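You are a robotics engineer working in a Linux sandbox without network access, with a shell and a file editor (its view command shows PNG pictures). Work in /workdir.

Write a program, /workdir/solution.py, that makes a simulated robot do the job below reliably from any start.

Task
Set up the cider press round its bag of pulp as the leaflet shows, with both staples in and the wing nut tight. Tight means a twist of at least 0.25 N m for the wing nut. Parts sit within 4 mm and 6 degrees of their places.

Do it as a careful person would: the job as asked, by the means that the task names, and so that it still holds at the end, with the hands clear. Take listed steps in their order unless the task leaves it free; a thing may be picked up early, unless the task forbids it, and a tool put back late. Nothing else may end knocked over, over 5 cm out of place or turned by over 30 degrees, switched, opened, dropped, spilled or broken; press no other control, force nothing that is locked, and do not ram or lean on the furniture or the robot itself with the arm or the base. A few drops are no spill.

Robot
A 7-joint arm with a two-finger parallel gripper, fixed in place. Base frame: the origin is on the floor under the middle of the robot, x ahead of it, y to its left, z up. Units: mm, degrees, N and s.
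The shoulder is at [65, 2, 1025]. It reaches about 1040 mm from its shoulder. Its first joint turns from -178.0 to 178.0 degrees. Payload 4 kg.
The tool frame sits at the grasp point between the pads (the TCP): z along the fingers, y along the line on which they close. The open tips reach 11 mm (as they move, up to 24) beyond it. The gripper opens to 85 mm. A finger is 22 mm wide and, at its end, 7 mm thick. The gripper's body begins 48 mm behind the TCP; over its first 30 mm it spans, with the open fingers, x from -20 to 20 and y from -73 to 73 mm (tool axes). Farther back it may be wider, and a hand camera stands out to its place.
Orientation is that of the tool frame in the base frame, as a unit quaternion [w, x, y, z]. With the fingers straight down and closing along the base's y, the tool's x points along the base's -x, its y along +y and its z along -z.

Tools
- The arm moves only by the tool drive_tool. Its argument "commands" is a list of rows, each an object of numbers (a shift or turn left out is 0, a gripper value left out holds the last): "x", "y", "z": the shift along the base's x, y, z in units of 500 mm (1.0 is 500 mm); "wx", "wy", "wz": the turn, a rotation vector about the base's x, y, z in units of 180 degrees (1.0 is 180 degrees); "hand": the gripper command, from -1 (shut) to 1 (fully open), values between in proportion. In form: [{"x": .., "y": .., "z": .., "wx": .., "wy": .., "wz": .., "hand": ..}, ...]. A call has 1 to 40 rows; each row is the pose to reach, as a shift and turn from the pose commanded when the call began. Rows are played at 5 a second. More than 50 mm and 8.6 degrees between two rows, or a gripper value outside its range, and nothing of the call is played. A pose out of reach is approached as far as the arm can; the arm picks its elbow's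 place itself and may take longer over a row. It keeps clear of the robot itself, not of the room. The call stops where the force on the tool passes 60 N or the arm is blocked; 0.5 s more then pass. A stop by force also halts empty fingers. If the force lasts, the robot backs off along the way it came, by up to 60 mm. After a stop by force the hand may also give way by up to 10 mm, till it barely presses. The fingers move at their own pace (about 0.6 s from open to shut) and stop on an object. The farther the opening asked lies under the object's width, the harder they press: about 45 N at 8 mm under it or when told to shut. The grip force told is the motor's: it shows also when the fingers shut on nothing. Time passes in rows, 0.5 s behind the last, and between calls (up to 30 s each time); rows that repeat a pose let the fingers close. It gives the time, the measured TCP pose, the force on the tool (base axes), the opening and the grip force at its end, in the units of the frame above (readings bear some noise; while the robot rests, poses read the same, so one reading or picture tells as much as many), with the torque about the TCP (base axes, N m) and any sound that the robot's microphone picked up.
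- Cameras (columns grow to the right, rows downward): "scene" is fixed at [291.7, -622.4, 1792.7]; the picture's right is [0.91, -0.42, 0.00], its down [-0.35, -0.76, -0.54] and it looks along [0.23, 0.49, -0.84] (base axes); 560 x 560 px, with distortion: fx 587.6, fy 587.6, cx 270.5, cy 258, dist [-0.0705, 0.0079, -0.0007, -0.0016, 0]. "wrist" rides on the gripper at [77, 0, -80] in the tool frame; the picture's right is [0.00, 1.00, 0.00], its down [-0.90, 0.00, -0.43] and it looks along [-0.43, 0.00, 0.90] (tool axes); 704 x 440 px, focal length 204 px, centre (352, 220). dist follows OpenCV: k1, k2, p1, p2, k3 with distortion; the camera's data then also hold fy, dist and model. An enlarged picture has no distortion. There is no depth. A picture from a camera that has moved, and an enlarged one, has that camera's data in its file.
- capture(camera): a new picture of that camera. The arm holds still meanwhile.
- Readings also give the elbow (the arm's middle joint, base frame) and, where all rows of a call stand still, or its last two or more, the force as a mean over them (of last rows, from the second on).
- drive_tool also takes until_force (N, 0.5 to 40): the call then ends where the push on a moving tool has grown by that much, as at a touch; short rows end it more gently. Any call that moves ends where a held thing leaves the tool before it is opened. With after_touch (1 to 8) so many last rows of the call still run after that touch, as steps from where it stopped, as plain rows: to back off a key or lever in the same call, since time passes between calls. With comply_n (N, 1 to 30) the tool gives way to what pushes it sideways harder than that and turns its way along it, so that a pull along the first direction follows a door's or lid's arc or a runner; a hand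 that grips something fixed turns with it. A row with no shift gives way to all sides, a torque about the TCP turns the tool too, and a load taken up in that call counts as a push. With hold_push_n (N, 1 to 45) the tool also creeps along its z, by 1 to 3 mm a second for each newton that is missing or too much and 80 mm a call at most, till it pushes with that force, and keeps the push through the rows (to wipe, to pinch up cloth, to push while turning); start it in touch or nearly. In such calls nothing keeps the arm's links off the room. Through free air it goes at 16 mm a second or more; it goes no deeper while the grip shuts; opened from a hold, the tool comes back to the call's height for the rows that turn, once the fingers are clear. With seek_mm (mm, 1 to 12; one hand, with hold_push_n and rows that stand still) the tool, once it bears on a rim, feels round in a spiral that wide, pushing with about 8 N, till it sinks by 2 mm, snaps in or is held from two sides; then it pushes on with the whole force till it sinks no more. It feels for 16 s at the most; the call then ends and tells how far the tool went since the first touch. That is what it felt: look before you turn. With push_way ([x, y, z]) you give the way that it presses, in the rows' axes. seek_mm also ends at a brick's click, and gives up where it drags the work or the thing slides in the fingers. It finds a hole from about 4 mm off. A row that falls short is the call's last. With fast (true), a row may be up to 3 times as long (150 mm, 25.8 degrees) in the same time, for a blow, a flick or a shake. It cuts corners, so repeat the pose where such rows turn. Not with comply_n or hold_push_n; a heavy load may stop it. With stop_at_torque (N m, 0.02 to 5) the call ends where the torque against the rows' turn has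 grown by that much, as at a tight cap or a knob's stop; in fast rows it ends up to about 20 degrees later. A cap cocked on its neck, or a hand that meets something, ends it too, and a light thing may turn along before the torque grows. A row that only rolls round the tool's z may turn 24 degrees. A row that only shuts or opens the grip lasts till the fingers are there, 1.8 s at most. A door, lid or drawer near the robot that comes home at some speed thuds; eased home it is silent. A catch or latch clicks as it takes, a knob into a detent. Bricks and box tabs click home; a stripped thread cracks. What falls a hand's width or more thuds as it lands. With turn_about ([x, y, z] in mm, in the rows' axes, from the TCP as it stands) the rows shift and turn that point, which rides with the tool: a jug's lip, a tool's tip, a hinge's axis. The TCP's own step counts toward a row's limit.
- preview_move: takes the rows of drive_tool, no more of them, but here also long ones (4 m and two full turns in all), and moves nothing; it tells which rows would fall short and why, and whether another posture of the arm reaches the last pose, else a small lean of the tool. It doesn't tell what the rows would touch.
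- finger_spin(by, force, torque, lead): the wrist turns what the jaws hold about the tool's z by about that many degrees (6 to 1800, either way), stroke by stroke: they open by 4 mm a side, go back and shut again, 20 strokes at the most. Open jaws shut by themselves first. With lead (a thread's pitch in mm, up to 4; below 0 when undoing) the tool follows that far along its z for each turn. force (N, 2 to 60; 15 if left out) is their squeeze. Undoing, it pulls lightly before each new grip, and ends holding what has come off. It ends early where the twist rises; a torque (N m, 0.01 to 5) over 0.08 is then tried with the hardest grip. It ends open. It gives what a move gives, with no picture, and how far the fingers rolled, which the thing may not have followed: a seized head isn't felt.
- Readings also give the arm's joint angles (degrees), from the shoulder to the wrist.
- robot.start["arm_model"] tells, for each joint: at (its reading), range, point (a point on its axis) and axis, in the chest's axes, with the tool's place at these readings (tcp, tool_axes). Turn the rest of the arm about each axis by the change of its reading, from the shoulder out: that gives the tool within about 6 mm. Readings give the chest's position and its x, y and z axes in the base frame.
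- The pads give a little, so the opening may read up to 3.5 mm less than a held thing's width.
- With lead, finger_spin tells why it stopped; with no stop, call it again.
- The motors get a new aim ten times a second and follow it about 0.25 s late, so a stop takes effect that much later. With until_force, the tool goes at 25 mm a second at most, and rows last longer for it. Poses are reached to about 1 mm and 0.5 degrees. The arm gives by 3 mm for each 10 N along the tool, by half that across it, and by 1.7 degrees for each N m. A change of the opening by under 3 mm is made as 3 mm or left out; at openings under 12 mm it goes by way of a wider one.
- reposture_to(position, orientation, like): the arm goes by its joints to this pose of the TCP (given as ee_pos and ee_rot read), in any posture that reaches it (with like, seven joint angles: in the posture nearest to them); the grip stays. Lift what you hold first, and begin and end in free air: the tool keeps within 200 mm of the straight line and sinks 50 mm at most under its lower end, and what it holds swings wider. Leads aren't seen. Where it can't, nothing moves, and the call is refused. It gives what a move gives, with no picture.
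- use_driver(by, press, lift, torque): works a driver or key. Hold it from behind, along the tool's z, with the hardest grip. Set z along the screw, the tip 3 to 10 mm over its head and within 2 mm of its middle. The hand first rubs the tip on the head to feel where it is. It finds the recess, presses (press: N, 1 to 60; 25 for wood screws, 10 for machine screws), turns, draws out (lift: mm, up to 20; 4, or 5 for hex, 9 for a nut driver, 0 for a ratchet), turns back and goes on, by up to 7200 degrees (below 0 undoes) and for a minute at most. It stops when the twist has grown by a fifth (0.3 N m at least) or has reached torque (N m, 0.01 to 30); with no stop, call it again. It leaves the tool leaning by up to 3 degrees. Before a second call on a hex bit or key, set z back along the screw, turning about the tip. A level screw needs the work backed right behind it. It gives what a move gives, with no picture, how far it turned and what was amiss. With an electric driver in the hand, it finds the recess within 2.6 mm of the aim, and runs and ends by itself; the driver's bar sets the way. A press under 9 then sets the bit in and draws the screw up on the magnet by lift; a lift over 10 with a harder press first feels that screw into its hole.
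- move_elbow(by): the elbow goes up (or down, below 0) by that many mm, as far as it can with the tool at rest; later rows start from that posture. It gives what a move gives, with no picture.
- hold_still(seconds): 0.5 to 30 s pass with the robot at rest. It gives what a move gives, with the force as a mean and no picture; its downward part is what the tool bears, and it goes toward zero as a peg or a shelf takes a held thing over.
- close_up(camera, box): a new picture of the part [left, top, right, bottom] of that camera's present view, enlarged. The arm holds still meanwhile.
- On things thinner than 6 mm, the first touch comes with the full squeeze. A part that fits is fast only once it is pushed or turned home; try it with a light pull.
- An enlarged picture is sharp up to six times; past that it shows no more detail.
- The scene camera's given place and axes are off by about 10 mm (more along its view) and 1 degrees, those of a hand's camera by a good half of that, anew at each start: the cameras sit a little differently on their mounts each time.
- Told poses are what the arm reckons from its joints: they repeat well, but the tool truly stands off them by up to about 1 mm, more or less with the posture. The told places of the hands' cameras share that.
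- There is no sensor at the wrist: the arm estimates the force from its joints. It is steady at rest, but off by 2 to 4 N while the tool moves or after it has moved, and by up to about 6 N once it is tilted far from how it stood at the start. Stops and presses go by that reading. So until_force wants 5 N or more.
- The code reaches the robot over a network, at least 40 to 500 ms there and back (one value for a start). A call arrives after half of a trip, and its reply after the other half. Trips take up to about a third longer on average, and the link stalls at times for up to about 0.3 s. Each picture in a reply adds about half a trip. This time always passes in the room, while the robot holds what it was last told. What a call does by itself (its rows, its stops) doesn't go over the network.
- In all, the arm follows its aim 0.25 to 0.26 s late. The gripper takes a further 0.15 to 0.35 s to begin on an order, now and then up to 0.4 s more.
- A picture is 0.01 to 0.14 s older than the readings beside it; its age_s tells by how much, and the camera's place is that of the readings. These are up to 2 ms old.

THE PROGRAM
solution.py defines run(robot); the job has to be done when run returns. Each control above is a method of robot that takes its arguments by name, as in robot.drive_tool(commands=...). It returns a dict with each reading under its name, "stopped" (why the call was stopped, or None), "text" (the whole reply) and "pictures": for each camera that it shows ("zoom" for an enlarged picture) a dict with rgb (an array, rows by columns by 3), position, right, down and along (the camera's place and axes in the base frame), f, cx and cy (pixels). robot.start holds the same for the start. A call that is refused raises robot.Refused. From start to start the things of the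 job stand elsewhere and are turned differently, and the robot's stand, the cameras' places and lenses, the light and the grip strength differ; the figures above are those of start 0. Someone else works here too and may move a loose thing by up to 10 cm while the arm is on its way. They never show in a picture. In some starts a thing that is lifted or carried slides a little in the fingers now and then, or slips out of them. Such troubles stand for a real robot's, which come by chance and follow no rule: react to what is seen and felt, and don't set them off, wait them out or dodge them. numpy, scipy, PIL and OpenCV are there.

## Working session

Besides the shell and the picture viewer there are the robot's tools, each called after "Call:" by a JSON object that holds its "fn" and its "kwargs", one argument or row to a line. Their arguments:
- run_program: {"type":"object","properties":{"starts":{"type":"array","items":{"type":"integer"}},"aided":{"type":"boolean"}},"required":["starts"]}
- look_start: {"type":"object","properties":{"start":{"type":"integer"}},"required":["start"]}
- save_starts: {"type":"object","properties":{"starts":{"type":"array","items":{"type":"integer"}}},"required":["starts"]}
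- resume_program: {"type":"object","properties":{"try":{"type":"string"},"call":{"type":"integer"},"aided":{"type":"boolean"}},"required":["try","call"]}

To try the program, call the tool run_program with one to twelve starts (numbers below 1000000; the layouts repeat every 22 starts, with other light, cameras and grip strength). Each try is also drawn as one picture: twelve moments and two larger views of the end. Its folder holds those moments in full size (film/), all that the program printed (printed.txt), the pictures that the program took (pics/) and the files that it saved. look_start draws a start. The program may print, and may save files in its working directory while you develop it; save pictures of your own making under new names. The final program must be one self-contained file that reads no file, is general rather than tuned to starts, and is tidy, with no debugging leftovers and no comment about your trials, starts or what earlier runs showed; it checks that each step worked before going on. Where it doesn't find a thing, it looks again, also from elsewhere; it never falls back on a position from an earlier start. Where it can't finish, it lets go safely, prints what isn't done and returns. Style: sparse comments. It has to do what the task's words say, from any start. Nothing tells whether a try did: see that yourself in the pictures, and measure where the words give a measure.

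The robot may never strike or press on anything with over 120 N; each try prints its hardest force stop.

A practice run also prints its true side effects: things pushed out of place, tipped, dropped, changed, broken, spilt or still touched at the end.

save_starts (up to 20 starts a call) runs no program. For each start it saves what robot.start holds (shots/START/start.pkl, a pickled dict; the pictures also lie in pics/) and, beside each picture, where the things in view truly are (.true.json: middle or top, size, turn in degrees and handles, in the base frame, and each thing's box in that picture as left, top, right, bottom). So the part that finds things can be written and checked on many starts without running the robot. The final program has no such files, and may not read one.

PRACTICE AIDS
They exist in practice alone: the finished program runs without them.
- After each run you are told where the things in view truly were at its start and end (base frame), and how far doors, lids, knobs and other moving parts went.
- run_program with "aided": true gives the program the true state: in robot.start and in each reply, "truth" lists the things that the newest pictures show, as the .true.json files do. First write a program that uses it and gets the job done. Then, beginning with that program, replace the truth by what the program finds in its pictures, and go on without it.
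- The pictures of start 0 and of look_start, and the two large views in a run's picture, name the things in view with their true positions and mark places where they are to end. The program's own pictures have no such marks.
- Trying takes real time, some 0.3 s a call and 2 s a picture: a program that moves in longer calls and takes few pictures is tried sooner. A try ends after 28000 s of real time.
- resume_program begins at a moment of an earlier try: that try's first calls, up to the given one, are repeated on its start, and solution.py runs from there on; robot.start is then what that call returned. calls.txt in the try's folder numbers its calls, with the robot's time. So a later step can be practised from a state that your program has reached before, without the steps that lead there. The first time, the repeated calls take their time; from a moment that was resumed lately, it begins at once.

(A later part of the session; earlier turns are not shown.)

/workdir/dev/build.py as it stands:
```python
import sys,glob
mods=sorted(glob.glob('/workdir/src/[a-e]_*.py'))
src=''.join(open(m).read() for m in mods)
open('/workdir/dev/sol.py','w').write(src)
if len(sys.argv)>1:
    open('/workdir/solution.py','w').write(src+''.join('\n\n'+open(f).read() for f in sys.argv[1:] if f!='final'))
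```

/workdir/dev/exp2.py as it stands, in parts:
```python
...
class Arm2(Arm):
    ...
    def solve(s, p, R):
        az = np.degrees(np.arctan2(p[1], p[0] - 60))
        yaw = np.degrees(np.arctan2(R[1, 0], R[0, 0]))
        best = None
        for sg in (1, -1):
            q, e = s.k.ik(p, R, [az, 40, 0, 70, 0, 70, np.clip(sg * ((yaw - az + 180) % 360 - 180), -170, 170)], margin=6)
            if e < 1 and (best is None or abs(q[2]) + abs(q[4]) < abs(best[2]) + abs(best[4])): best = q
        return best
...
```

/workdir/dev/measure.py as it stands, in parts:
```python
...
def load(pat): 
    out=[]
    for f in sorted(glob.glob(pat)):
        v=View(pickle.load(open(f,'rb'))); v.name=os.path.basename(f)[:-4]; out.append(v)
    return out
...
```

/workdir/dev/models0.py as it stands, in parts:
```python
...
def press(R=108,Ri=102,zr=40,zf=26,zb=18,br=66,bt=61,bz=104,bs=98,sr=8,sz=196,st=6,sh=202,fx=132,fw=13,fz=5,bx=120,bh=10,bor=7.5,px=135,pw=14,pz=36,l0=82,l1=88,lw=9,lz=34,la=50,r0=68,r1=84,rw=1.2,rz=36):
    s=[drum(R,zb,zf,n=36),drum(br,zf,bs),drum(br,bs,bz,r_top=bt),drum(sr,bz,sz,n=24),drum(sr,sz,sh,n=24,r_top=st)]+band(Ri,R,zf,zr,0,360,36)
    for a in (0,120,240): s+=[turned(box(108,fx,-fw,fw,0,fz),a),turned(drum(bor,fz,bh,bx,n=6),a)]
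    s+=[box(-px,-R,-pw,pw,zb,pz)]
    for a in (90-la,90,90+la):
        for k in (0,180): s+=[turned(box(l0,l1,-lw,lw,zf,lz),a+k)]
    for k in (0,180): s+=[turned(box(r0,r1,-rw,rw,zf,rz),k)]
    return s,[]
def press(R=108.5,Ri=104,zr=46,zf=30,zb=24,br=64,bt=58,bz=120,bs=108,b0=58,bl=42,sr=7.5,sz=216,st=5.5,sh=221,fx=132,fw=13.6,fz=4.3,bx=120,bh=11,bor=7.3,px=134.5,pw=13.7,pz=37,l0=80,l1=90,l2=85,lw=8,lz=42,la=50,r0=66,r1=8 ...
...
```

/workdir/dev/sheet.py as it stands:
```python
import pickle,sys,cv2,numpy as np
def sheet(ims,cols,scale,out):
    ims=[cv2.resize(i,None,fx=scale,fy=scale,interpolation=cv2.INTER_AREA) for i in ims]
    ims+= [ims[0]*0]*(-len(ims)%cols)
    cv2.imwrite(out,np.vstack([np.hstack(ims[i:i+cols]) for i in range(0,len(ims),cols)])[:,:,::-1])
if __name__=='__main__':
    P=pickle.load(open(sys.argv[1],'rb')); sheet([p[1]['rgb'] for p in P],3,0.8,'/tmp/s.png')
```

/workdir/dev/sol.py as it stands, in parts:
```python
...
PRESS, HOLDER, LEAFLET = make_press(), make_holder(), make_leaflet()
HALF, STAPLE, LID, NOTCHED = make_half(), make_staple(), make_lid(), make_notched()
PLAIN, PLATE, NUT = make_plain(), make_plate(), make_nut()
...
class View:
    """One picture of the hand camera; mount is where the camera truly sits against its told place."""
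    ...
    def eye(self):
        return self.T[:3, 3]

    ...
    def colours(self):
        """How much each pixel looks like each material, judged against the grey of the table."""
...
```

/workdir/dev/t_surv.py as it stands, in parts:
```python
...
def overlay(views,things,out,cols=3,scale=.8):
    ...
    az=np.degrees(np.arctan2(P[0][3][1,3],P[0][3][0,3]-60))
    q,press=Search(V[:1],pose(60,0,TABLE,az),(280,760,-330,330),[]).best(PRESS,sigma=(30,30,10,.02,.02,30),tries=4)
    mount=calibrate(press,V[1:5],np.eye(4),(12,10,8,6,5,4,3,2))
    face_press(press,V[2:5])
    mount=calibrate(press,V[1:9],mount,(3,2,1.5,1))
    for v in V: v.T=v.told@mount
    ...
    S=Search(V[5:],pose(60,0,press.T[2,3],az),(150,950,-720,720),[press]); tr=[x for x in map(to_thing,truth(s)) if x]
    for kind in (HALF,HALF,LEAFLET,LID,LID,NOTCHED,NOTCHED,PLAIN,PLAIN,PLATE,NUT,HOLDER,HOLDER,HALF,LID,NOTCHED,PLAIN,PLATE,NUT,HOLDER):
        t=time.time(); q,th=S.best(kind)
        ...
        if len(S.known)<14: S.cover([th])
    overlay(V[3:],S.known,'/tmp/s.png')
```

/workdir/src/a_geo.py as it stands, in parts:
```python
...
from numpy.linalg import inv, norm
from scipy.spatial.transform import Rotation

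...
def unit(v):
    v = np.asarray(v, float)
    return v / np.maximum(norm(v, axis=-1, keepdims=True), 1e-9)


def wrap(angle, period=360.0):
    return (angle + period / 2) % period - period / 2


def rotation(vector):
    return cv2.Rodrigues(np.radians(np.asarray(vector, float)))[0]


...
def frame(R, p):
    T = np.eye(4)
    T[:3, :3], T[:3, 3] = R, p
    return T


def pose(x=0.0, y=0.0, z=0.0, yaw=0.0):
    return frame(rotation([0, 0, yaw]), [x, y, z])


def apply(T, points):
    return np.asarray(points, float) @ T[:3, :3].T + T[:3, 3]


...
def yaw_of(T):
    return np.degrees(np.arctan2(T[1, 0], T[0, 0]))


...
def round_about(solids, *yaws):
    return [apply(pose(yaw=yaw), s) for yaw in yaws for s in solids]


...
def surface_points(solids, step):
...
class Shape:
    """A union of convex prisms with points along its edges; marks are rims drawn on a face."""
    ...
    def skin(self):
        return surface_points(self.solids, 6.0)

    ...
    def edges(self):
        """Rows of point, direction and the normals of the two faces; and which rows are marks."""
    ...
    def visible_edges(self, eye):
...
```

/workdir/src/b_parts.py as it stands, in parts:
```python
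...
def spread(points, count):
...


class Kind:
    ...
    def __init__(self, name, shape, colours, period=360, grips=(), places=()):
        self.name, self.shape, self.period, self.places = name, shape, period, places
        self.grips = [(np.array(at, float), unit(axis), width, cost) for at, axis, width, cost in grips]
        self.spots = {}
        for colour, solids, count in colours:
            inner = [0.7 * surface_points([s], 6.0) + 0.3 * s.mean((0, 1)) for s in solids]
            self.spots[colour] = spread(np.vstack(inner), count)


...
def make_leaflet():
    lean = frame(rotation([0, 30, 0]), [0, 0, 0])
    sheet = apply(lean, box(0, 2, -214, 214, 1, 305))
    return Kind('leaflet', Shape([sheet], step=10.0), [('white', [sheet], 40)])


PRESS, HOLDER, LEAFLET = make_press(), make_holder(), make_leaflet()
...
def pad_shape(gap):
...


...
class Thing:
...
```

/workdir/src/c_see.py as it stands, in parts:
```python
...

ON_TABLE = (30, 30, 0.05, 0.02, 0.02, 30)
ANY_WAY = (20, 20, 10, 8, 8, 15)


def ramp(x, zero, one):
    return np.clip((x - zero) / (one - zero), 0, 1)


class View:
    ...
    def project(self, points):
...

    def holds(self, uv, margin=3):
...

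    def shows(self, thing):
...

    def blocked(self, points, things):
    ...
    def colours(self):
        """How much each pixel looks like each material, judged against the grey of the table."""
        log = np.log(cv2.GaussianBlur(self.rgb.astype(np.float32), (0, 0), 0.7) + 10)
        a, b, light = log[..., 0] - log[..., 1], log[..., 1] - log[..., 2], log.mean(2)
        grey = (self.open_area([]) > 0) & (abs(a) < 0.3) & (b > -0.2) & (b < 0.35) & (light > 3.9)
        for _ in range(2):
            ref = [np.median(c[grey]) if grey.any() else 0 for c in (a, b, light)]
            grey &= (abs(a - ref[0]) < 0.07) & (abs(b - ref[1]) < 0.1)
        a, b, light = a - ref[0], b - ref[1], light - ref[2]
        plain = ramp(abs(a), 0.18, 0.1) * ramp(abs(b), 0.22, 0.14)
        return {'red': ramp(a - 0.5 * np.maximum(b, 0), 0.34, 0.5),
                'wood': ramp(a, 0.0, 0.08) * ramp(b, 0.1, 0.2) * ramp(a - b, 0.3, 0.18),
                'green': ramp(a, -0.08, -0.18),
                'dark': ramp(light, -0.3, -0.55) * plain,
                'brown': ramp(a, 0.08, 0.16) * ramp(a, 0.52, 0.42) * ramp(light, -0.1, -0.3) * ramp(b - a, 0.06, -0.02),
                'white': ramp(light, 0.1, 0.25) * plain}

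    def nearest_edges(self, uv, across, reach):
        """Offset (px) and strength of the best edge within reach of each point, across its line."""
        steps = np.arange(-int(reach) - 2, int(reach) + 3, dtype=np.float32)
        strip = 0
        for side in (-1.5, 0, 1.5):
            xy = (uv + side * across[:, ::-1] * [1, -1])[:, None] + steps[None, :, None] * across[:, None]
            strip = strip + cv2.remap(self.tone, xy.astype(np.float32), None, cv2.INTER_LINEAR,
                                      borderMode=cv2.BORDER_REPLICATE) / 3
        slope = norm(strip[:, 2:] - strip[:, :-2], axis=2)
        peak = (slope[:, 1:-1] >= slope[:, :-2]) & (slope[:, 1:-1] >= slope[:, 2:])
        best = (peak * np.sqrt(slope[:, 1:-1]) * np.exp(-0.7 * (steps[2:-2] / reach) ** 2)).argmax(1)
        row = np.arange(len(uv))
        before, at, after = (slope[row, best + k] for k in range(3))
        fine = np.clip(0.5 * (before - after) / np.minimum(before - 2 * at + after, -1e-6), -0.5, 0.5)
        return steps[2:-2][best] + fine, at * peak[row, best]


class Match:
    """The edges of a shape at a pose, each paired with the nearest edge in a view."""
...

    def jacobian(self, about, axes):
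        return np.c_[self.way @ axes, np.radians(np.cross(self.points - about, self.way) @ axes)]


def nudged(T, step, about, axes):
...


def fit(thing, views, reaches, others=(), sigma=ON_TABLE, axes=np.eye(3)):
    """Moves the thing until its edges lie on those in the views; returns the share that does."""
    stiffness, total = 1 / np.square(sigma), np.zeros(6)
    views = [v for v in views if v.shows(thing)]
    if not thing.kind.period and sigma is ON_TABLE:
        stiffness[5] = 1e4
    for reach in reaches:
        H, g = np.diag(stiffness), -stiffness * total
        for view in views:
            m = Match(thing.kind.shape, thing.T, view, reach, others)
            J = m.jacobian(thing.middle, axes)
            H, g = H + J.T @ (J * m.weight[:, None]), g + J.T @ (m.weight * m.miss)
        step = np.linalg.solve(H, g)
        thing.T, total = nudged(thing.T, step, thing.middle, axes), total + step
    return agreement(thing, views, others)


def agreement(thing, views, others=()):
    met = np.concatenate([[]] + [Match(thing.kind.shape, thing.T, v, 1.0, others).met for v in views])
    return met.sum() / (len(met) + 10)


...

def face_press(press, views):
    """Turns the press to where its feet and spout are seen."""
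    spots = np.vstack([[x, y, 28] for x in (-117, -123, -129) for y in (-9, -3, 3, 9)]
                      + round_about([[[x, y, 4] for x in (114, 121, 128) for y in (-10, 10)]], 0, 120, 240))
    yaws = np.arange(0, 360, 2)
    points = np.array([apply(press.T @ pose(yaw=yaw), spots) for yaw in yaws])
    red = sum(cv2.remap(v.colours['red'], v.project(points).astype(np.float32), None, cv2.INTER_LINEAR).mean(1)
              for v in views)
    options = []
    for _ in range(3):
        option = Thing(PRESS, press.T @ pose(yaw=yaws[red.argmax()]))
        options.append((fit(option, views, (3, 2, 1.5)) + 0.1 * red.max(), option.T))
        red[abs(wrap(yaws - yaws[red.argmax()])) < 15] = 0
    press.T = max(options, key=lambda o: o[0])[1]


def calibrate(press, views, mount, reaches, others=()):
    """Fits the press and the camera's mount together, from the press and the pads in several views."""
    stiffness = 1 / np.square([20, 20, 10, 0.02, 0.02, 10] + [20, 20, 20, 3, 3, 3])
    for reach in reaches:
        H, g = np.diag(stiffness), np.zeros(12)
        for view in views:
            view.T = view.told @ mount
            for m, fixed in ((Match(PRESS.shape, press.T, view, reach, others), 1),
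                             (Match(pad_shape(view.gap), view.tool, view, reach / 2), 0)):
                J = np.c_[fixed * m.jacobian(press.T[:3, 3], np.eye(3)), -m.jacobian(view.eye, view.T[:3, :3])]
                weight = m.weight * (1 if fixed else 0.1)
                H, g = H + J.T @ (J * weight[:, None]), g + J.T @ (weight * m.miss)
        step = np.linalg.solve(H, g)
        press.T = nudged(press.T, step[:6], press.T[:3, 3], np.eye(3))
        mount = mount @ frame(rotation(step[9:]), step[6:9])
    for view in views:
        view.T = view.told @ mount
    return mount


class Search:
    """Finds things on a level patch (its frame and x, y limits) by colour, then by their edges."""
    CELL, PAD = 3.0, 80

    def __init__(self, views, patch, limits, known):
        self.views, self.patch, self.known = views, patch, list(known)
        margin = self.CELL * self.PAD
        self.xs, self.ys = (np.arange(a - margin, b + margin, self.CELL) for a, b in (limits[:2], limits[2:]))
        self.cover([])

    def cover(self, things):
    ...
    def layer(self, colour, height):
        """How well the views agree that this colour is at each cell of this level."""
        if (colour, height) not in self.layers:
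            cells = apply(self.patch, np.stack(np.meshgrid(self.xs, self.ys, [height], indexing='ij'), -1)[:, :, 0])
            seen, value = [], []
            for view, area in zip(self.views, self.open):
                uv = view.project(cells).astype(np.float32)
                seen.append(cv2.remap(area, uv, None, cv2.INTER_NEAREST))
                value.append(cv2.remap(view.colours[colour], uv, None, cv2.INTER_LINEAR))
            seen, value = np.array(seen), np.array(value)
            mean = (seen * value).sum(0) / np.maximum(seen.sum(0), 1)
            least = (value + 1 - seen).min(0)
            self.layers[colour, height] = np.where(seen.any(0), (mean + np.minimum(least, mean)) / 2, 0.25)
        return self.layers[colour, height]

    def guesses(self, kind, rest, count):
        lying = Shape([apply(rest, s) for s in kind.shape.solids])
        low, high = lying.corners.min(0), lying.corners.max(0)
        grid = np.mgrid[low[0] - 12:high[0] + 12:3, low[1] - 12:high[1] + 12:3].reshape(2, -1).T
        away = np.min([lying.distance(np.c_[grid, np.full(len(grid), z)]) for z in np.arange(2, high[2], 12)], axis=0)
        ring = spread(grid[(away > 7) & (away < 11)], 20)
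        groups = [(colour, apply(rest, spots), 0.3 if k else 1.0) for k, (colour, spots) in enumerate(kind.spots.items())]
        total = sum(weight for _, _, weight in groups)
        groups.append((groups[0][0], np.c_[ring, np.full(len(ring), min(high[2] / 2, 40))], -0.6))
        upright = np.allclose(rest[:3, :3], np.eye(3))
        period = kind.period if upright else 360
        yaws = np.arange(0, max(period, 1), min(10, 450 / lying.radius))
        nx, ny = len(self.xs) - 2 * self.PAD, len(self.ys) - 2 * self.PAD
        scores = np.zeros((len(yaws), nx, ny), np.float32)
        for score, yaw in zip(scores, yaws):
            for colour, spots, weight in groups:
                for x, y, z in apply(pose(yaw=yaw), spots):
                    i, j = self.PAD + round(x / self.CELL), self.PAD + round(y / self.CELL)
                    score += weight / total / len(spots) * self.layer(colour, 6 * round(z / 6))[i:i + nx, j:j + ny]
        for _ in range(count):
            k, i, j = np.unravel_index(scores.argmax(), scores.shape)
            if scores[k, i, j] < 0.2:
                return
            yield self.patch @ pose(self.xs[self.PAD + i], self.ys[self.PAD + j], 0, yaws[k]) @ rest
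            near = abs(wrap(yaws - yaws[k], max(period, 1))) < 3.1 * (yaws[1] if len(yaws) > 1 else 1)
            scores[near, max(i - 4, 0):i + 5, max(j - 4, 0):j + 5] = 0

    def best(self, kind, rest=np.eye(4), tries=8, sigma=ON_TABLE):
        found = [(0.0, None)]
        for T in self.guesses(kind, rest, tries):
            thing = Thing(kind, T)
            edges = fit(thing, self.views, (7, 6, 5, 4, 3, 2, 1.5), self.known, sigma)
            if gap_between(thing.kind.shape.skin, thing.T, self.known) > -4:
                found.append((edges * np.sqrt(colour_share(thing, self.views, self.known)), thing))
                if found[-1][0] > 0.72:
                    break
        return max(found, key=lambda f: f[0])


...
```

```bash
cd /workdir; sed -i 's/CELL, PAD = 3.0, 80/CELL, PAD = 3.0, 95/' src/c_see.py; cd dev; python3 build.py; python3 t_surv.py 009_start0 009_start2
```

```text
009_start0 0.47 [615.75 -49.59 740.51] 0.1 [-4.61 -1.18 -1.64] [ 0.19  0.47 -0.06] 0.8051713770294648 2.565270185470581
basket half     0.74 [650.11 105.11 791.5 ] [ 0.11 -0.89  0.5 ] -0.4 1.7
basket half     0.71 [475.92 -68.39 791.51] [-0.08  0.61  0.51] 0.6 2.3
leaflet         0.19 [858.47  48.96 872.52] [0. 0. 0.] 0.0 2.2
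half lid        0.69 [ 776.85 -171.15  757.54] [ 0.85 -0.15  0.54] -0.0 0.8
half lid        0.33 [ 621.41 -281.17  757.51] [13.41 -6.17  0.51] 21.6 0.8
notched block   0.81 [506.84 309.32 753.51] [-0.16  0.32  0.51] -0.1 0.3
notched block   0.55 [454.48 109.17 753.51] [0.48 3.17 0.51] 0.6 0.5
plain block     0.72 [684.57 322.09 752.48] [0.57 0.09 0.48] -0.4 0.4
plain block     0.67 [598.79 228.69 752.52] [-0.21  0.69  0.52] -0.1 0.6
pressure plate  0.26 [ 724.35 -522.68  751.52] [-3.65 -6.68  0.52] -0.1 0.6
wing nut        0.83 [ 713.21 -406.44  758.51] [1.21 0.56 0.51] 0.3 0.4
staple holder   0.36 [414.   107.74 758.52] [-83.   -22.26 -13.48] -0.8 0.5
staple holder   0.35 [ 497.6  -220.41  758.51] [  0.6    9.59 -13.49] -9.4 0.5
basket half     0.09 [ 270.39 -394.96  791.51] [-205.61 -325.96    0.51] 134.3 1.8
half lid        0.26 [ 628.13 -784.    757.51] [  20.13 -509.      0.51] 39.9 0.5
notched block   0.27 [ 414.5  -711.07  753.52] [ -39.5  -817.07    0.52] -3.2 0.2
plain block none
pressure plate  0.22 [ 332.13 -257.28  751.51] [-395.87  258.72    0.51] -0.1 0.7
wing nut        0.17 [908.69  59.87 758.51] [196.69 466.87   0.51] 16.9 0.9
staple holder   0.32 [414.01  60.02 758.51] [-82.99 -69.98 -13.49] 0.3 0.4
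009_start2 0.47 [618.18  -1.71 741.14] -0.02 [0.58 0.34 5.35] [ 0.02 -0.34  0.45] 0.4719441916894146 2.47894024848938
basket half     0.66 [ 716.28 -162.13  792.12] [ 4.28 -1.13  1.12] -0.7 3.1
basket half     0.27 [764.37 140.21 792.14] [7.37 1.21 1.14] -1.8 2.6
leaflet         0.19 [882.37 101.93 873.14] [0. 0. 0.] 0.0 2.2
half lid        0.76 [ 476.15 -320.7   758.15] [ 2.15 -3.7   1.15] 0.4 0.4
half lid        0.30 [ 527.07 -518.82  758.14] [ 2.07 -1.82  1.14] -1.6 0.5
notched block   0.77 [553.31 329.7  754.16] [2.31 0.7  1.16] -0.1 0.3
notched block   0.38 [560.82 198.61 754.13] [-23.18  -1.39   1.13] 0.0 0.6
plain block     0.67 [664.09 351.25 753.12] [3.09 0.25 1.12] -0.2 0.5
plain block     0.61 [756.32 407.88 753.12] [ 3.32 -4.12  1.12] -0.6 0.4
pressure plate  0.25 [ 573.   -303.39  752.14] [-1.    0.61  1.14] -0.2 0.8
wing nut        0.79 [ 904.26 -277.47  759.13] [ 3.26 -2.47  1.13] -0.1 0.4
staple holder   0.77 [ 499.31 -183.25  759.11] [  2.31  -3.25 -12.89] -0.1 0.4
staple holder   0.34 [ 413.69 -661.87  759.14] [ -83.31 -481.87  -12.86] 0.1 0.4
basket half     0.10 [ 392.69 -373.77  792.14] [-319.31 -212.77    1.14] -57.2 1.6
half lid        0.26 [ 672.15 -740.01  758.14] [ 147.15 -223.01    1.14] -21.1 0.5
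notched block   0.27 [416.43 132.19 754.13] [-167.57  -67.81    1.13] 88.7 0.2
plain block     0.27 [967.67 279.43 753.14] [ 214.67 -132.57    1.14] -77.9 0.4
pressure plate  0.20 [ 343.06 -255.26  752.14] [-230.94   48.74    1.14] -0.2 1.0
wing nut        0.21 [552.04 -82.84 759.13] [-348.96  192.16    1.13] -65.5 0.8
staple holder   0.34 [ 415.93 -211.82  759.14] [-81.07 -31.82 -12.86] -0.6 0.4
```

View /tmp/s.png

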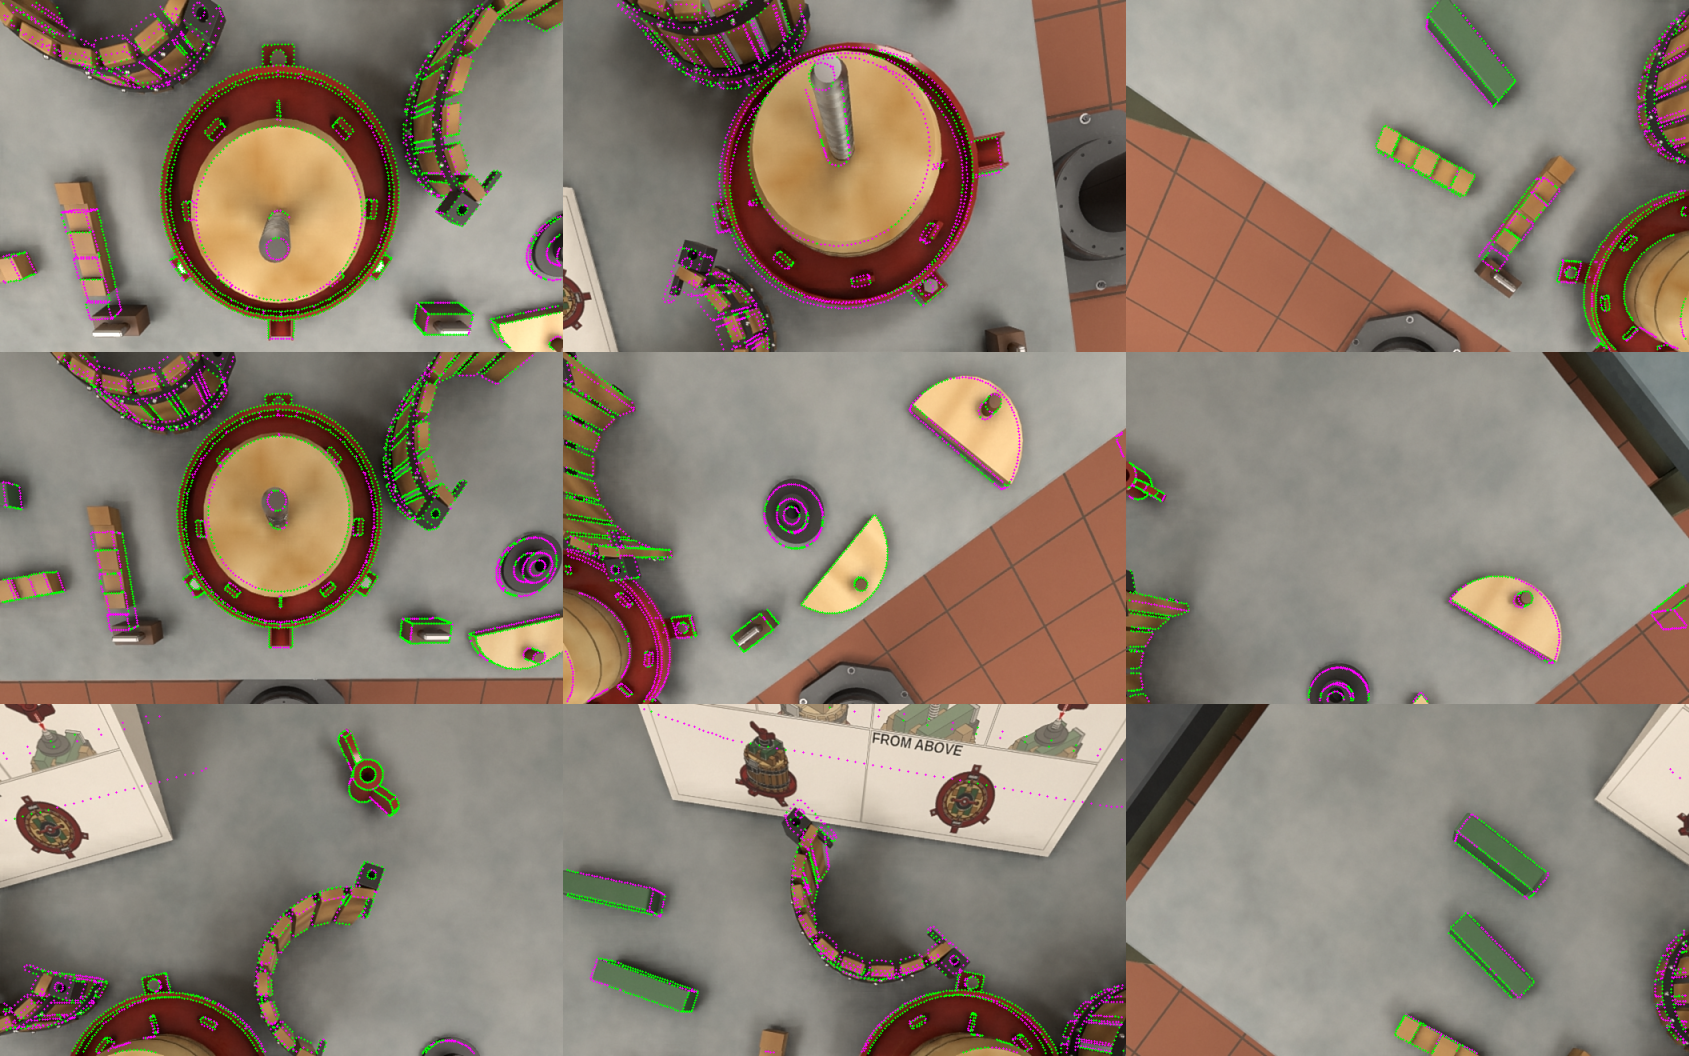

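```bash
cd /workdir/dev; cat > t_col.py <<'E'
from sol import *
from sheet import sheet
import pickle,sys
COL={'red':(255,0,0),'wood':(255,200,0),'green':(0,255,0),'dark':(0,0,255),'brown':(255,0,255),'white':(255,255,255),'table':(70,70,70)}
def cmap(v): return np.clip(sum(v.colours[k][...,None]*np.array(c) for k,c in COL.items() if k in v.colours),0,255).astype(np.uint8)
if __name__=='__main__':
    P=pickle.load(open(f'../runs/{sys.argv[1]}/pics.pkl','rb')); ims=[]
    for k in map(int,sys.argv[2:]):
        v=View(P[k][1],P[k][2],np.eye(4)); ims+=[v.rgb,cmap(v)]
    sheet(ims,4,.6,'/tmp/s.png')
E
python3 t_col.py 009_start0 5 6 7 8 9 10
```

```text
(no output)
```

View /tmp/s.png

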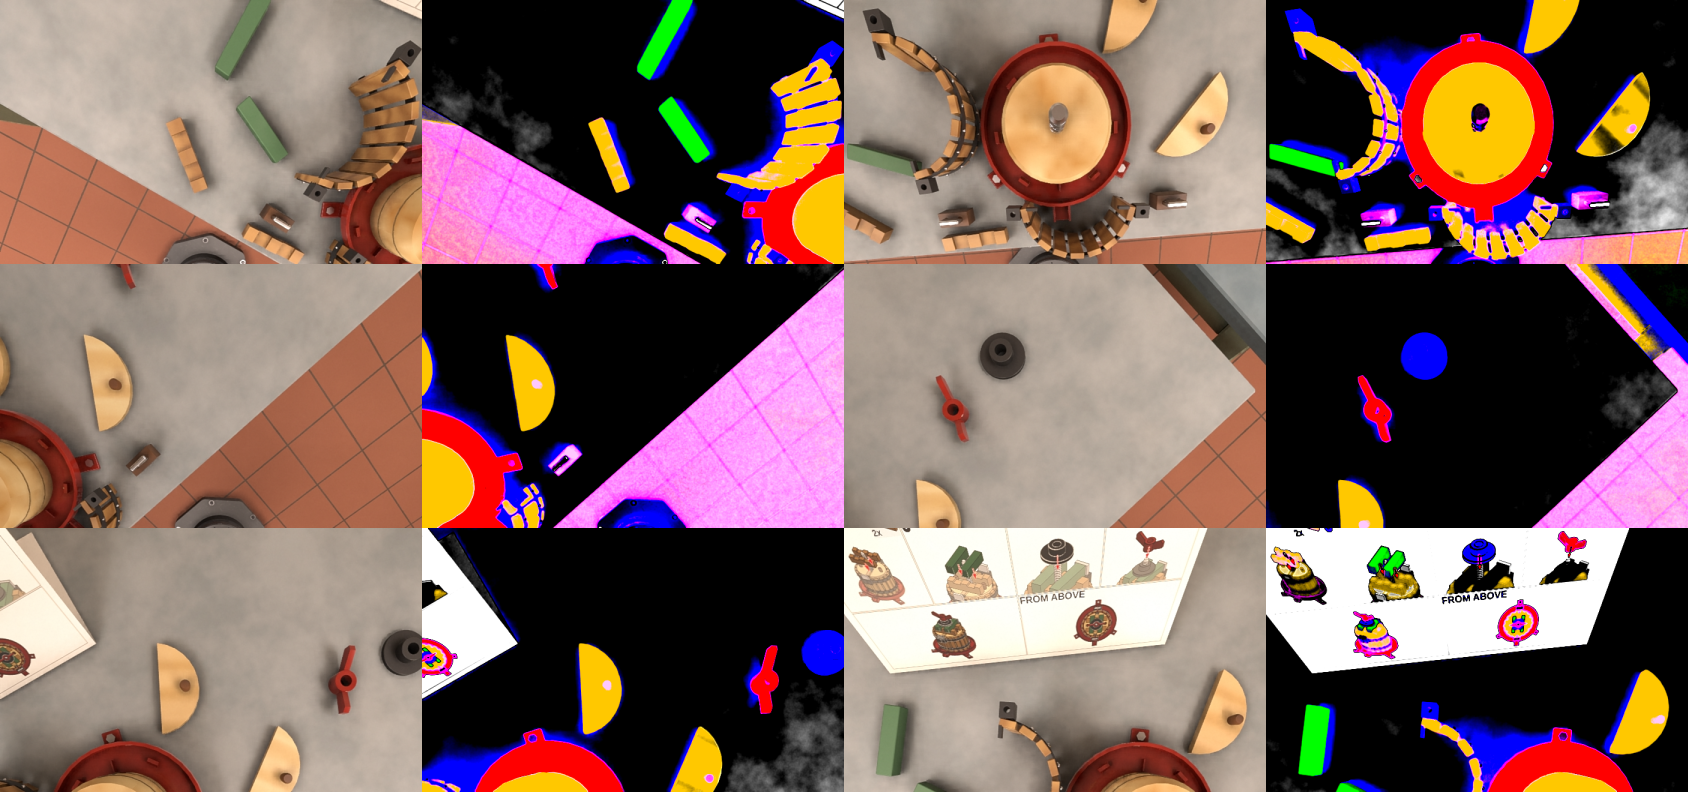

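```bash
cd /workdir; python3 - <<'E'
s=open('src/b_parts.py').read()
s=s.replace('''            inner = [0.7 * surface_points([s], 6.0) + 0.3 * s.mean((0, 1)) for s in solids]
            self.spots[colour] = spread(np.vstack(inner), count)
''','''            skins = [(surface_points([s], 6.0), s.mean((0, 1))) for s in solids]
            self.spots[colour] = spread(np.vstack([p + 3.5 * unit(middle - p) for p, middle in skins]), count)
''')
s=s.replace("[('white', [sheet], 40)]","[('white', [sheet], 90)]")
open('src/b_parts.py','w').write(s)
s=open('src/c_see.py').read()
s=s.replace('''                'wood': ramp(a, 0.0, 0.08) *''','''                'wood': ramp(a + 0.1 * (self.rgb[..., 0] > 235), 0.0, 0.08) *''')
old=s[s.index("        lying = Shape("):s.index("        groups = [(colour")]
s=s.replace(old,'''        skin = apply(rest, kind.shape.skin)
        low, high = skin.min(0) - 12, skin.max(0) + 12
        grid = np.mgrid[low[0]:high[0]:2, low[1]:high[1]:2].reshape(2, -1).T
        away, nearest = cKDTree(skin[:, :2]).query(grid, 12)
        ring = spread(np.c_[grid, skin[nearest, 2].mean(1)][abs(away[:, 0] - 6) < 1], 32)
''')
s=s.replace("groups.append((groups[0][0], np.c_[ring, np.full(len(ring), min(high[2] / 2, 40))], -0.6))","groups.append((groups[0][0], ring, -0.6))")
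s=s.replace("450 / lying.radius","450 / kind.shape.radius")
s=s.replace('''            self.layers[colour, height] = np.where(seen.any(0), (mean + np.minimum(least, mean)) / 2, 0.25)
''','''            layer = np.where(seen.any(0), (mean + np.minimum(least, mean)) / 2, 0.25)
            self.layers[colour, height] = cv2.GaussianBlur(layer, (0, 0), 0.8)
''')
old=s[s.index("def calibrate("):s.index("class Search")]
s=s.replace(old,'''def calibrate(press, views, mount, reaches, seen={}):
    """Fits the press and the camera's mount together, from the press and the pads in several views.
    Edges are paired at the press's pose, or at the one that seen holds for a view, in its camera's frame."""
    stiffness = 1 / np.square([20, 20, 10, 0.02, 0.02, 10] + [20, 20, 20, 3, 3, 3])
    for reach in reaches:
        H, g = np.diag(stiffness), np.zeros(12)
        for view in views:
            own = view.T @ seen[view] if view in seen else press.T
            rim = Match(PRESS.shape, own, view, 1.5 if seen else reach, ())
            rim.miss = rim.miss + ((rim.points - apply(press.T @ inv(own), rim.points)) * rim.way).sum(1)
            pads = Match(pad_shape(view.gap), view.tool, view, reach / 2)
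            for m, fixed, share in ((rim, 1, view in seen or not seen), (pads, 0, 0.1)):
                J = np.c_[fixed * m.jacobian(press.T[:3, 3], np.eye(3)), -m.jacobian(view.eye, view.T[:3, :3])]
                H, g = H + share * J.T @ (J * m.weight[:, None]), g + share * J.T @ (m.weight * m.miss)
        step = np.linalg.solve(H, g)
        press.T = nudged(press.T, step[:6], press.T[:3, 3], np.eye(3))
        mount = mount @ frame(rotation(step[9:]), step[6:9])
        for view in views:
            view.T = view.told @ mount
    return mount


''')
old=s[s.index("def face_press("):s.index("def calibrate(")]
s=s.replace(old,'''def face_press(press, view):
    """Turns the press to where its feet and spout are seen; returns the share of its edges that fit."""
    spots = np.vstack([[[x, y, 28] for x in (-117, -123, -129) for y in (-9, -3, 3, 9)],
                       *round_about([[[x, y, 4] for x in (114, 121, 128) for y in (-10, 10)]], 0, 120, 240)])
    yaws = np.arange(0, 360, 2)
    uv = view.project(np.array([apply(press.T @ pose(yaw=yaw), spots) for yaw in yaws]))
    red = cv2.remap(view.colours['red'], uv.astype(np.float32), None, cv2.INTER_LINEAR).mean(1)
    options = []
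    for _ in range(3):
        option = Thing(PRESS, press.T @ pose(yaw=yaws[red.argmax()]))
        options.append((fit(option, [view], (4, 3, 2, 1.5, 1), (), UNCALIBRATED), red.max(), option.T))
        red[abs(wrap(yaws - yaws[red.argmax()])) < 15] = 0
    score, _, press.T = max(options, key=lambda o: o[0] + 0.2 * o[1])
    return score


''')
s=s.replace('''ANY_WAY =''','''UNCALIBRATED = (30, 30, 10, 0.7, 0.7, 30)
ANY_WAY =''')
open('src/c_see.py','w').write(s)
s=open('src/a_geo.py').read()
s=s.replace("from scipy.spatial.transform","from scipy.spatial import cKDTree\nfrom scipy.spatial.transform")
open('src/a_geo.py','w').write(s)
s=open('dev/t_surv.py').read()
old=s[s.index("    mount=calibrate(press,V[1:5]"):s.index("    mount=calibrate(press,V[1:9]")]
s=s.replace(old,'''    seen={}
    for v in V[2:5]:
        q2,own=Search([v],press.T,(-30,30,-30,30),[]).best(PRESS,sigma=UNCALIBRATED,tries=3)
        q3=face_press(own,v); seen[v]=inv(v.T)@own.T; print('  ',round(q2,2),round(q3,2),own.T[:3,3],round(yaw_of(own.T),1))
    press.T=pose(*own.T[:3,3],yaw_of(own.T))
    mount=calibrate(press,V[1:5],np.eye(4),(10,8,6,4,3),seen)
    for v in V: v.T=v.told@mount
''')
open('dev/t_surv.py','w').write(s)
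E
cd dev; python3 build.py; python3 t_surv.py 009_start0 009_start2
```

```text
   0.78 0.82 [617.69 -52.13 738.74] 0.0
   0.79 0.82 [612.69 -50.84 739.27] -0.2
   0.75 0.8 [614.71 -46.84 738.58] -0.1
009_start0 0.44 [615.74 -49.59 740.52] 0.1 [-4.63 -1.21 -1.67] [ 0.18  0.47 -0.05] 0.8075766686710764 3.102895736694336
basket half     0.55 [478.92 -68.27 791.52] [2.92 0.73 0.52] -1.6 3.7
basket half     0.42 [649.73 107.71 791.52] [-0.27  1.71  0.52] -2.7 3.2
leaflet         0.21 [826.81 170.46 872.52] [0. 0. 0.] 0.0 4.5
half lid        0.69 [ 776.69 -171.15  757.55] [ 0.69 -0.15  0.55] -0.1 1.0
half lid        0.68 [ 609.35 -273.86  757.54] [1.35 1.14 0.54] -0.4 1.0
notched block   0.81 [506.85 309.33 753.52] [-0.15  0.33  0.52] -0.1 0.5
notched block   0.81 [454.62 106.7  753.51] [0.62 0.7  0.51] 0.5 0.5
plain block     0.71 [684.68 322.12 752.49] [0.68 0.12 0.49] -0.3 0.7
plain block     0.63 [598.7  228.45 752.52] [-0.3   0.45  0.52] -0.3 0.7
pressure plate  0.80 [ 729.39 -515.68  751.54] [1.39 0.32 0.54] -0.1 0.2
wing nut        0.81 [ 713.19 -406.43  758.51] [1.19 0.57 0.51] 0.3 0.5
staple holder   0.76 [ 497.86 -229.53  758.52] [  0.86   0.47 -13.48] -1.1 0.4
staple holder   0.48 [ 276.22 -321.52  758.52] [-220.78  -91.52  -13.48] -89.8 0.5
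basket half     0.10 [ 392.37 -379.54  791.52] [ -83.63 -310.54    0.52] -170.0 3.0
half lid        0.22 [ 397.44 -674.56  757.52] [-210.56 -399.56    0.52] -50.1 0.7
notched block   0.26 [ 414.46 -711.04  753.52] [ -39.54 -817.04    0.52] -3.1 0.4
plain block none
pressure plate  0.20 [ 332.1  -257.33  751.52] [-395.9   258.67    0.52] -0.1 0.7
wing nut        0.21 [ 569.14 -136.35  758.52] [-142.86  270.65    0.52] -85.6 1.0
staple holder   0.39 [ 252.24 -350.1   758.52] [-244.76 -120.1   -13.48] -88.9 0.5
   0.79 0.84 [615.57   2.29 747.59] 0.3
   0.79 0.84 [620.59  -2.29 745.85] 0.6
   0.75 0.8 [612.46  -4.21 747.56] 0.4
009_start2 0.39 [615.11  -1.04 741.05] 0.03 [2.63 2.75 6.86] [-0.01 -0.71  0.28] 0.8239415169052696 3.0125572681427
basket half     0.75 [ 713.08 -160.67  792.05] [1.08 0.33 1.05] -0.5 2.7
basket half     0.57 [756.6  139.11 792.06] [-0.4   0.11  1.06] 0.0 3.2
leaflet         0.18 [831.71 103.56 873.05] [0. 0. 0.] 0.0 4.5
half lid        0.75 [ 474.21 -318.15  758.06] [ 0.21 -1.15  1.06] 0.4 0.8
half lid        0.65 [ 525.49 -517.77  758.06] [ 0.49 -0.77  1.06] 0.1 0.9
notched block   0.91 [550.52 328.65 754.07] [-0.48 -0.35  1.07] -0.3 0.5
notched block   0.87 [583.93 199.62 754.1 ] [-0.07 -0.38  1.1 ] -0.3 0.5
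plain block     0.77 [752.83 411.91 753.03] [-0.17 -0.09  1.03] -0.6 0.4
plain block     0.72 [660.89 350.53 753.05] [-0.11 -0.47  1.05] -0.3 0.4
pressure plate  0.85 [ 574.37 -305.18  752.08] [ 0.37 -1.18  1.08] -0.1 0.2
wing nut        0.79 [ 901.22 -274.95  759.06] [0.22 0.05 1.06] -0.0 0.5
staple holder   0.35 [ 413.74 -193.18  759.05] [-83.26 -13.18 -12.95] 0.3 0.5
staple holder   0.30 [413.38 202.56 759.05] [-83.62  22.56 -12.95] 0.3 0.5
basket half     0.08 [ 328.03 -350.32  792.05] [-383.97 -189.32    1.05] -105.6 2.9
half lid        0.27 [396.11 299.3  758.05] [-77.89 616.3    1.05] -12.1 0.7
notched block   0.12 [ 573.95 -721.19  754.05] [ -10.05 -921.19    1.05] -1.5 0.3
plain block none
pressure plate  0.18 [ 343.38 -262.57  752.05] [-230.62   41.43    1.05] -0.1 0.9
wing nut        0.16 [558.03  95.52 759.05] [-342.97  370.52    1.05] -86.1 1.0
staple holder   0.34 [413.3  142.78 759.05] [-83.7  -37.22 -12.95] 0.1 0.5
```

```bash
cd /workdir; python3 - <<'E'
s=open('src/c_see.py').read()
old=s[s.index("    def nearest_edges("):s.index("    def jacobian(")]
s=s.replace(old,'''    def slopes(self, uv, across, steps):
        """The picture's contrast at these steps (px) across a line through each point."""
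        steps = np.r_[steps[0] - 1, steps, steps[-1] + 1]
        strip = 0
        for side in (-1.5, 0, 1.5):
            xy = (uv + side * across[:, ::-1] * [1, -1])[:, None] + steps[None, :, None] * across[:, None]
            strip = strip + cv2.remap(self.tone, xy.astype(np.float32), None, cv2.INTER_LINEAR,
                                      borderMode=cv2.BORDER_REPLICATE) / 3
        return norm(strip[:, 2:] - strip[:, :-2], axis=2)


class Match:
    """The edges of a shape at a pose, each paired with the best edge within reach (mm) in a view."""

    def __init__(self, shape, T, view, reach, others=None):
        rows = shape.visible_edges(apply(inv(T), view.eye))
        points, along = apply(T, rows[:, 0]), rows[:, 1] @ T[:3, :3].T
        keep = view.holds(view.project(points))
        if others is not None:
            keep[keep] = ~view.blocked(points[keep], others)
        rays = unit(points - view.eye)
        keep &= norm(np.cross(rays, along), axis=1) > 0.3
        self.points, self.count = points[keep], int(keep.sum())
        self.way = unit(np.cross(rays[keep], along[keep]))
        self.miss = self.weight = self.met = np.zeros(0)
        if not self.count:
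            return
        uv = view.project(self.points)
        line = view.project(self.points + 0.2 * along[keep]) - uv
        across = unit(line[:, ::-1] * [1, -1])
        self.scale = ((view.project(self.points + 0.2 * self.way) - uv) * across).sum(1) / 0.2
        pixels = max(2.0, reach * np.median(abs(self.scale)))
        steps = np.arange(-int(pixels) - 1, int(pixels) + 2)
        slope = view.slopes(uv, across, steps)
        self.peaks = slope[:, 1:-1] * (slope[:, 1:-1] >= slope[:, :-2]) * (slope[:, 1:-1] >= slope[:, 2:])
        best = (np.sqrt(self.peaks) * np.exp(-0.7 * (steps[1:-1] / pixels) ** 2)).argmax(1)
        before, at, after = (slope[np.arange(self.count), best + k] for k in range(3))
        offset = steps[1:-1][best] + np.clip(0.5 * (before - after) / np.minimum(before - 2 * at + after, -1e-6), -0.5, 0.5)
        strength = self.peaks[np.arange(self.count), best]
        self.miss = offset / self.scale
        self.met = (strength > 0.05) & ((abs(offset) < 1.0) | (abs(self.miss) < 0.6))
        self.weight = (ramp(strength, 0.02, 0.15) / (1 + (offset / max(0.7, 0.35 * pixels)) ** 2) ** 2
                       * min(1, 150 / self.count) / (0.3 ** 2 + (0.5 / self.scale) ** 2))

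''')
old=s[s.index("def fit("):s.index("def agreement(")]
s=s.replace(old,'''def sweep(thing, views, others, spans, axes):
    """Of a grid of shifts and turns within these spans, takes the one that lays most edges on edges."""
    grid = np.array(list(itertools.product(*[np.linspace(-s, s, 15) if s else [0] for s in spans])))
    reach = norm(spans[:3]) + np.radians(norm(spans[3:])) * thing.kind.shape.radius
    score = -1e-3 * norm(grid, axis=1)
    for m in (Match(thing.kind.shape, thing.T, view, reach, others) for view in views):
        if m.count:
            some = np.arange(0, m.count, m.count // 250 + 1)
            blur = max(0.7, max(spans[:3]) / 12 * np.median(abs(m.scale)))
            proof = gaussian_filter1d(np.sqrt(ramp(m.peaks, 0.03, 0.3)), blur, axis=1)
            offsets = (m.jacobian(thing.middle, axes) * m.scale[:, None])[some] @ grid.T + proof.shape[1] / 2
            score = score + blur * proof[some[:, None], np.clip(offsets.astype(int), 0, proof.shape[1] - 1)].sum(0)
    thing.T = nudged(thing.T, grid[score.argmax()], thing.middle, axes)


def fit(thing, views, others=(), freedom=ON_TABLE, axes=np.eye(3)):
    """Moves the thing until its edges lie on those in the views; returns the share that does."""
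    spans, sigma = np.array(freedom, float)
    if not thing.kind.period:
        spans[3:] *= abs(thing.T[:3, 2] @ axes) < 0.9
    views = [v for v in views if v.shows(thing)]
    if spans.any():
        sweep(thing, views, others, spans, axes)
    stiffness, total = 1 / np.square(sigma), np.zeros(6)
    for reach in (2.5, 2, 1.5, 1):
        H, g = np.diag(stiffness), -stiffness * total
        for view in views:
            m = Match(thing.kind.shape, thing.T, view, reach, others)
            J = m.jacobian(thing.middle, axes)
            H, g = H + J.T @ (J * m.weight[:, None]), g + J.T @ (m.weight * m.miss)
        step = np.linalg.solve(H, g)
        thing.T, total = nudged(thing.T, step, thing.middle, axes), total + step
    return agreement(thing, views, others)


''')
old=s[s.index("ON_TABLE ="):s.index("def ramp(")]
s=s.replace(old,'''# How a fit may move a thing (three shifts, three turns): the spans it searches, then the spreads it allows.
ON_TABLE = (8, 8, 0, 0, 0, 7), (10, 10, 0.05, 0.02, 0.02, 10)
UNCALIBRATED = (7, 7, 14, 0, 0, 0), (10, 10, 10, 0.7, 0.7, 10)


''')
s=s.replace("fit(option, [view], (4, 3, 2, 1.5, 1), (), UNCALIBRATED)","fit(option, [view], (), UNCALIBRATED)")
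s=s.replace("tries=8, sigma=ON_TABLE):","tries=5, freedom=ON_TABLE):").replace("fit(thing, self.views, (7, 6, 5, 4, 3, 2, 1.5), self.known, sigma)","fit(thing, self.views, self.known, freedom)")
s=s.replace("found[-1][0] > 0.72","found[-1][0] > 0.66")
open('src/c_see.py','w').write(s)
s=open('src/a_geo.py').read()
s=s.replace("from scipy.spatial import cKDTree","from scipy.ndimage import gaussian_filter1d\nfrom scipy.spatial import cKDTree")
open('src/a_geo.py','w').write(s)
s=open('dev/t_surv.py').read()
s=s.replace("sigma=(30,30,10,.02,.02,30)","freedom=UNCALIBRATED").replace("sigma=UNC","freedom=UNC").replace(",HOLDER,HOLDER,HALF,LID,NOTCHED,PLAIN,PLATE,NUT,HOLDER",",HALF,LID,NOTCHED,PLAIN,PLATE,NUT").replace("<14","<12")
s=s.replace("    overlay(V[3:]","""    for y in (180,-180):
        q,th=Search(V[2:9],press.T@pose(-118,y),(-40,40,-40,40),S.known).best(HOLDER); print(q,th and apply(inv(press.T),th.middle))
    overlay(V[3:]""")
open('dev/t_surv.py','w').write(s)
E
cd dev; python3 build.py; python3 t_surv.py 009_start2 009_start0
```

```text
   0.63 0.83 [615.55   2.25 747.65] 0.3
   0.8 0.84 [620.59  -2.29 745.84] 0.6
   0.34 0.8 [612.48  -4.25 747.55] 0.4
009_start2 0.4 [615.11  -1.04 741.06] 0.03 [2.63 2.74 6.85] [-0.02 -0.7   0.28] 0.8238341968911918 3.667344570159912
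basket half     0.74 [ 713.13 -160.68  792.06] [1.13 0.32 1.06] -0.5 2.9
basket half     0.65 [756.16 138.97 792.07] [-0.84 -0.03  1.07] 0.3 2.9
leaflet         0.23 [836.59  67.91 873.06] [0. 0. 0.] 0.0 4.4
half lid        0.74 [ 474.21 -318.12  758.07] [ 0.21 -1.12  1.07] 0.4 0.8
half lid        0.64 [ 525.43 -517.73  758.08] [ 0.43 -0.73  1.08] 0.0 0.9
notched block   0.91 [550.53 328.64 754.07] [-0.47 -0.36  1.07] -0.4 0.6
notched block   0.87 [583.94 199.62 754.1 ] [-0.06 -0.38  1.1 ] -0.3 0.5
plain block     0.72 [752.81 411.76 753.04] [-0.19 -0.24  1.04] -0.7 0.5
plain block     0.72 [660.89 350.68 753.06] [-0.11 -0.32  1.06] -0.2 0.5
pressure plate  0.85 [ 574.35 -305.18  752.09] [ 0.35 -1.18  1.09] -0.4 0.2
wing nut        0.78 [ 901.34 -274.87  759.07] [0.34 0.13 1.07] -0.1 0.5
basket half     0.08 [ 329.67 -334.95  792.06] [-382.33 -173.95    1.06] -104.8 2.8
half lid        0.27 [396.13 298.77 758.06] [-77.87 615.77   1.06] -12.0 0.6
notched block   0.16 [ 649.76 -729.47  754.06] [  65.76 -929.47    1.06] 0.9 0.3
plain block none
pressure plate  0.11 [775.24 149.98 752.06] [201.24 453.98   1.06] 0.1 0.5
wing nut        0.22 [567.54 -86.27 759.06] [-333.46  188.73    1.06] 29.4 0.7
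0.8104899599257693 [-118.08  180.12   18.02]
0.812582170206403 [-118.22 -180.02   18.01]
   0.77 0.82 [617.7  -52.11 738.7 ] 0.0
   0.79 0.82 [612.69 -50.84 739.26] -0.2
   0.76 0.8 [614.71 -46.84 738.58] -0.1
009_start0 0.49 [615.74 -49.59 740.52] 0.1 [-4.63 -1.21 -1.67] [ 0.18  0.47 -0.05] 0.8069753457606735 2.7519540786743164
basket half     0.72 [650.14 105.07 791.51] [ 0.14 -0.93  0.51] -0.5 2.4
basket half     0.71 [475.93 -68.48 791.52] [-0.07  0.52  0.52] 0.6 2.4
leaflet         0.38 [846.17 168.7  872.52] [0. 0. 0.] 0.0 4.1
half lid        0.68 [ 609.35 -273.9   757.54] [1.35 1.1  0.54] -0.4 0.7
half lid        0.68 [ 776.54 -171.11  757.54] [ 0.54 -0.11  0.54] -0.1 0.7
notched block   0.80 [506.8  309.34 753.52] [-0.2   0.34  0.52] -0.0 0.4
notched block   0.81 [454.63 106.65 753.51] [0.63 0.65 0.51] 0.5 0.4
plain block     0.64 [684.66 321.76 752.47] [ 0.66 -0.24  0.47] -0.1 0.5
plain block     0.61 [598.43 226.94 752.52] [-0.57 -1.06  0.52] -0.7 0.5
pressure plate  0.82 [ 729.42 -515.8   751.54] [1.42 0.2  0.54] -0.0 0.2
wing nut        0.82 [ 713.08 -406.35  758.51] [1.08 0.65 0.51] 0.3 0.4
basket half     0.10 [ 287.66 -366.09  791.52] [-188.34 -297.09    0.52] 133.1 2.4
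half lid        0.23 [ 397.42 -667.98  757.52] [-210.58 -392.98    0.52] -50.1 0.6
notched block   0.26 [ 414.45 -713.94  753.52] [ -39.55 -819.94    0.52] -3.1 0.3
plain block     0.13 [969.82 230.56 752.52] [285.82 -91.44   0.52] -72.9 0.4
pressure plate  0.27 [491.25 -78.68 751.52] [-236.75  437.32    0.52] -0.2 0.3
wing nut        0.26 [ 571.35 -131.42  758.52] [-140.65  275.58    0.52] -87.6 0.7
0.7742850331861353 [-117.78  179.99   18.01]
0.7829179470089899 [-118.19 -179.81   17.99]
```

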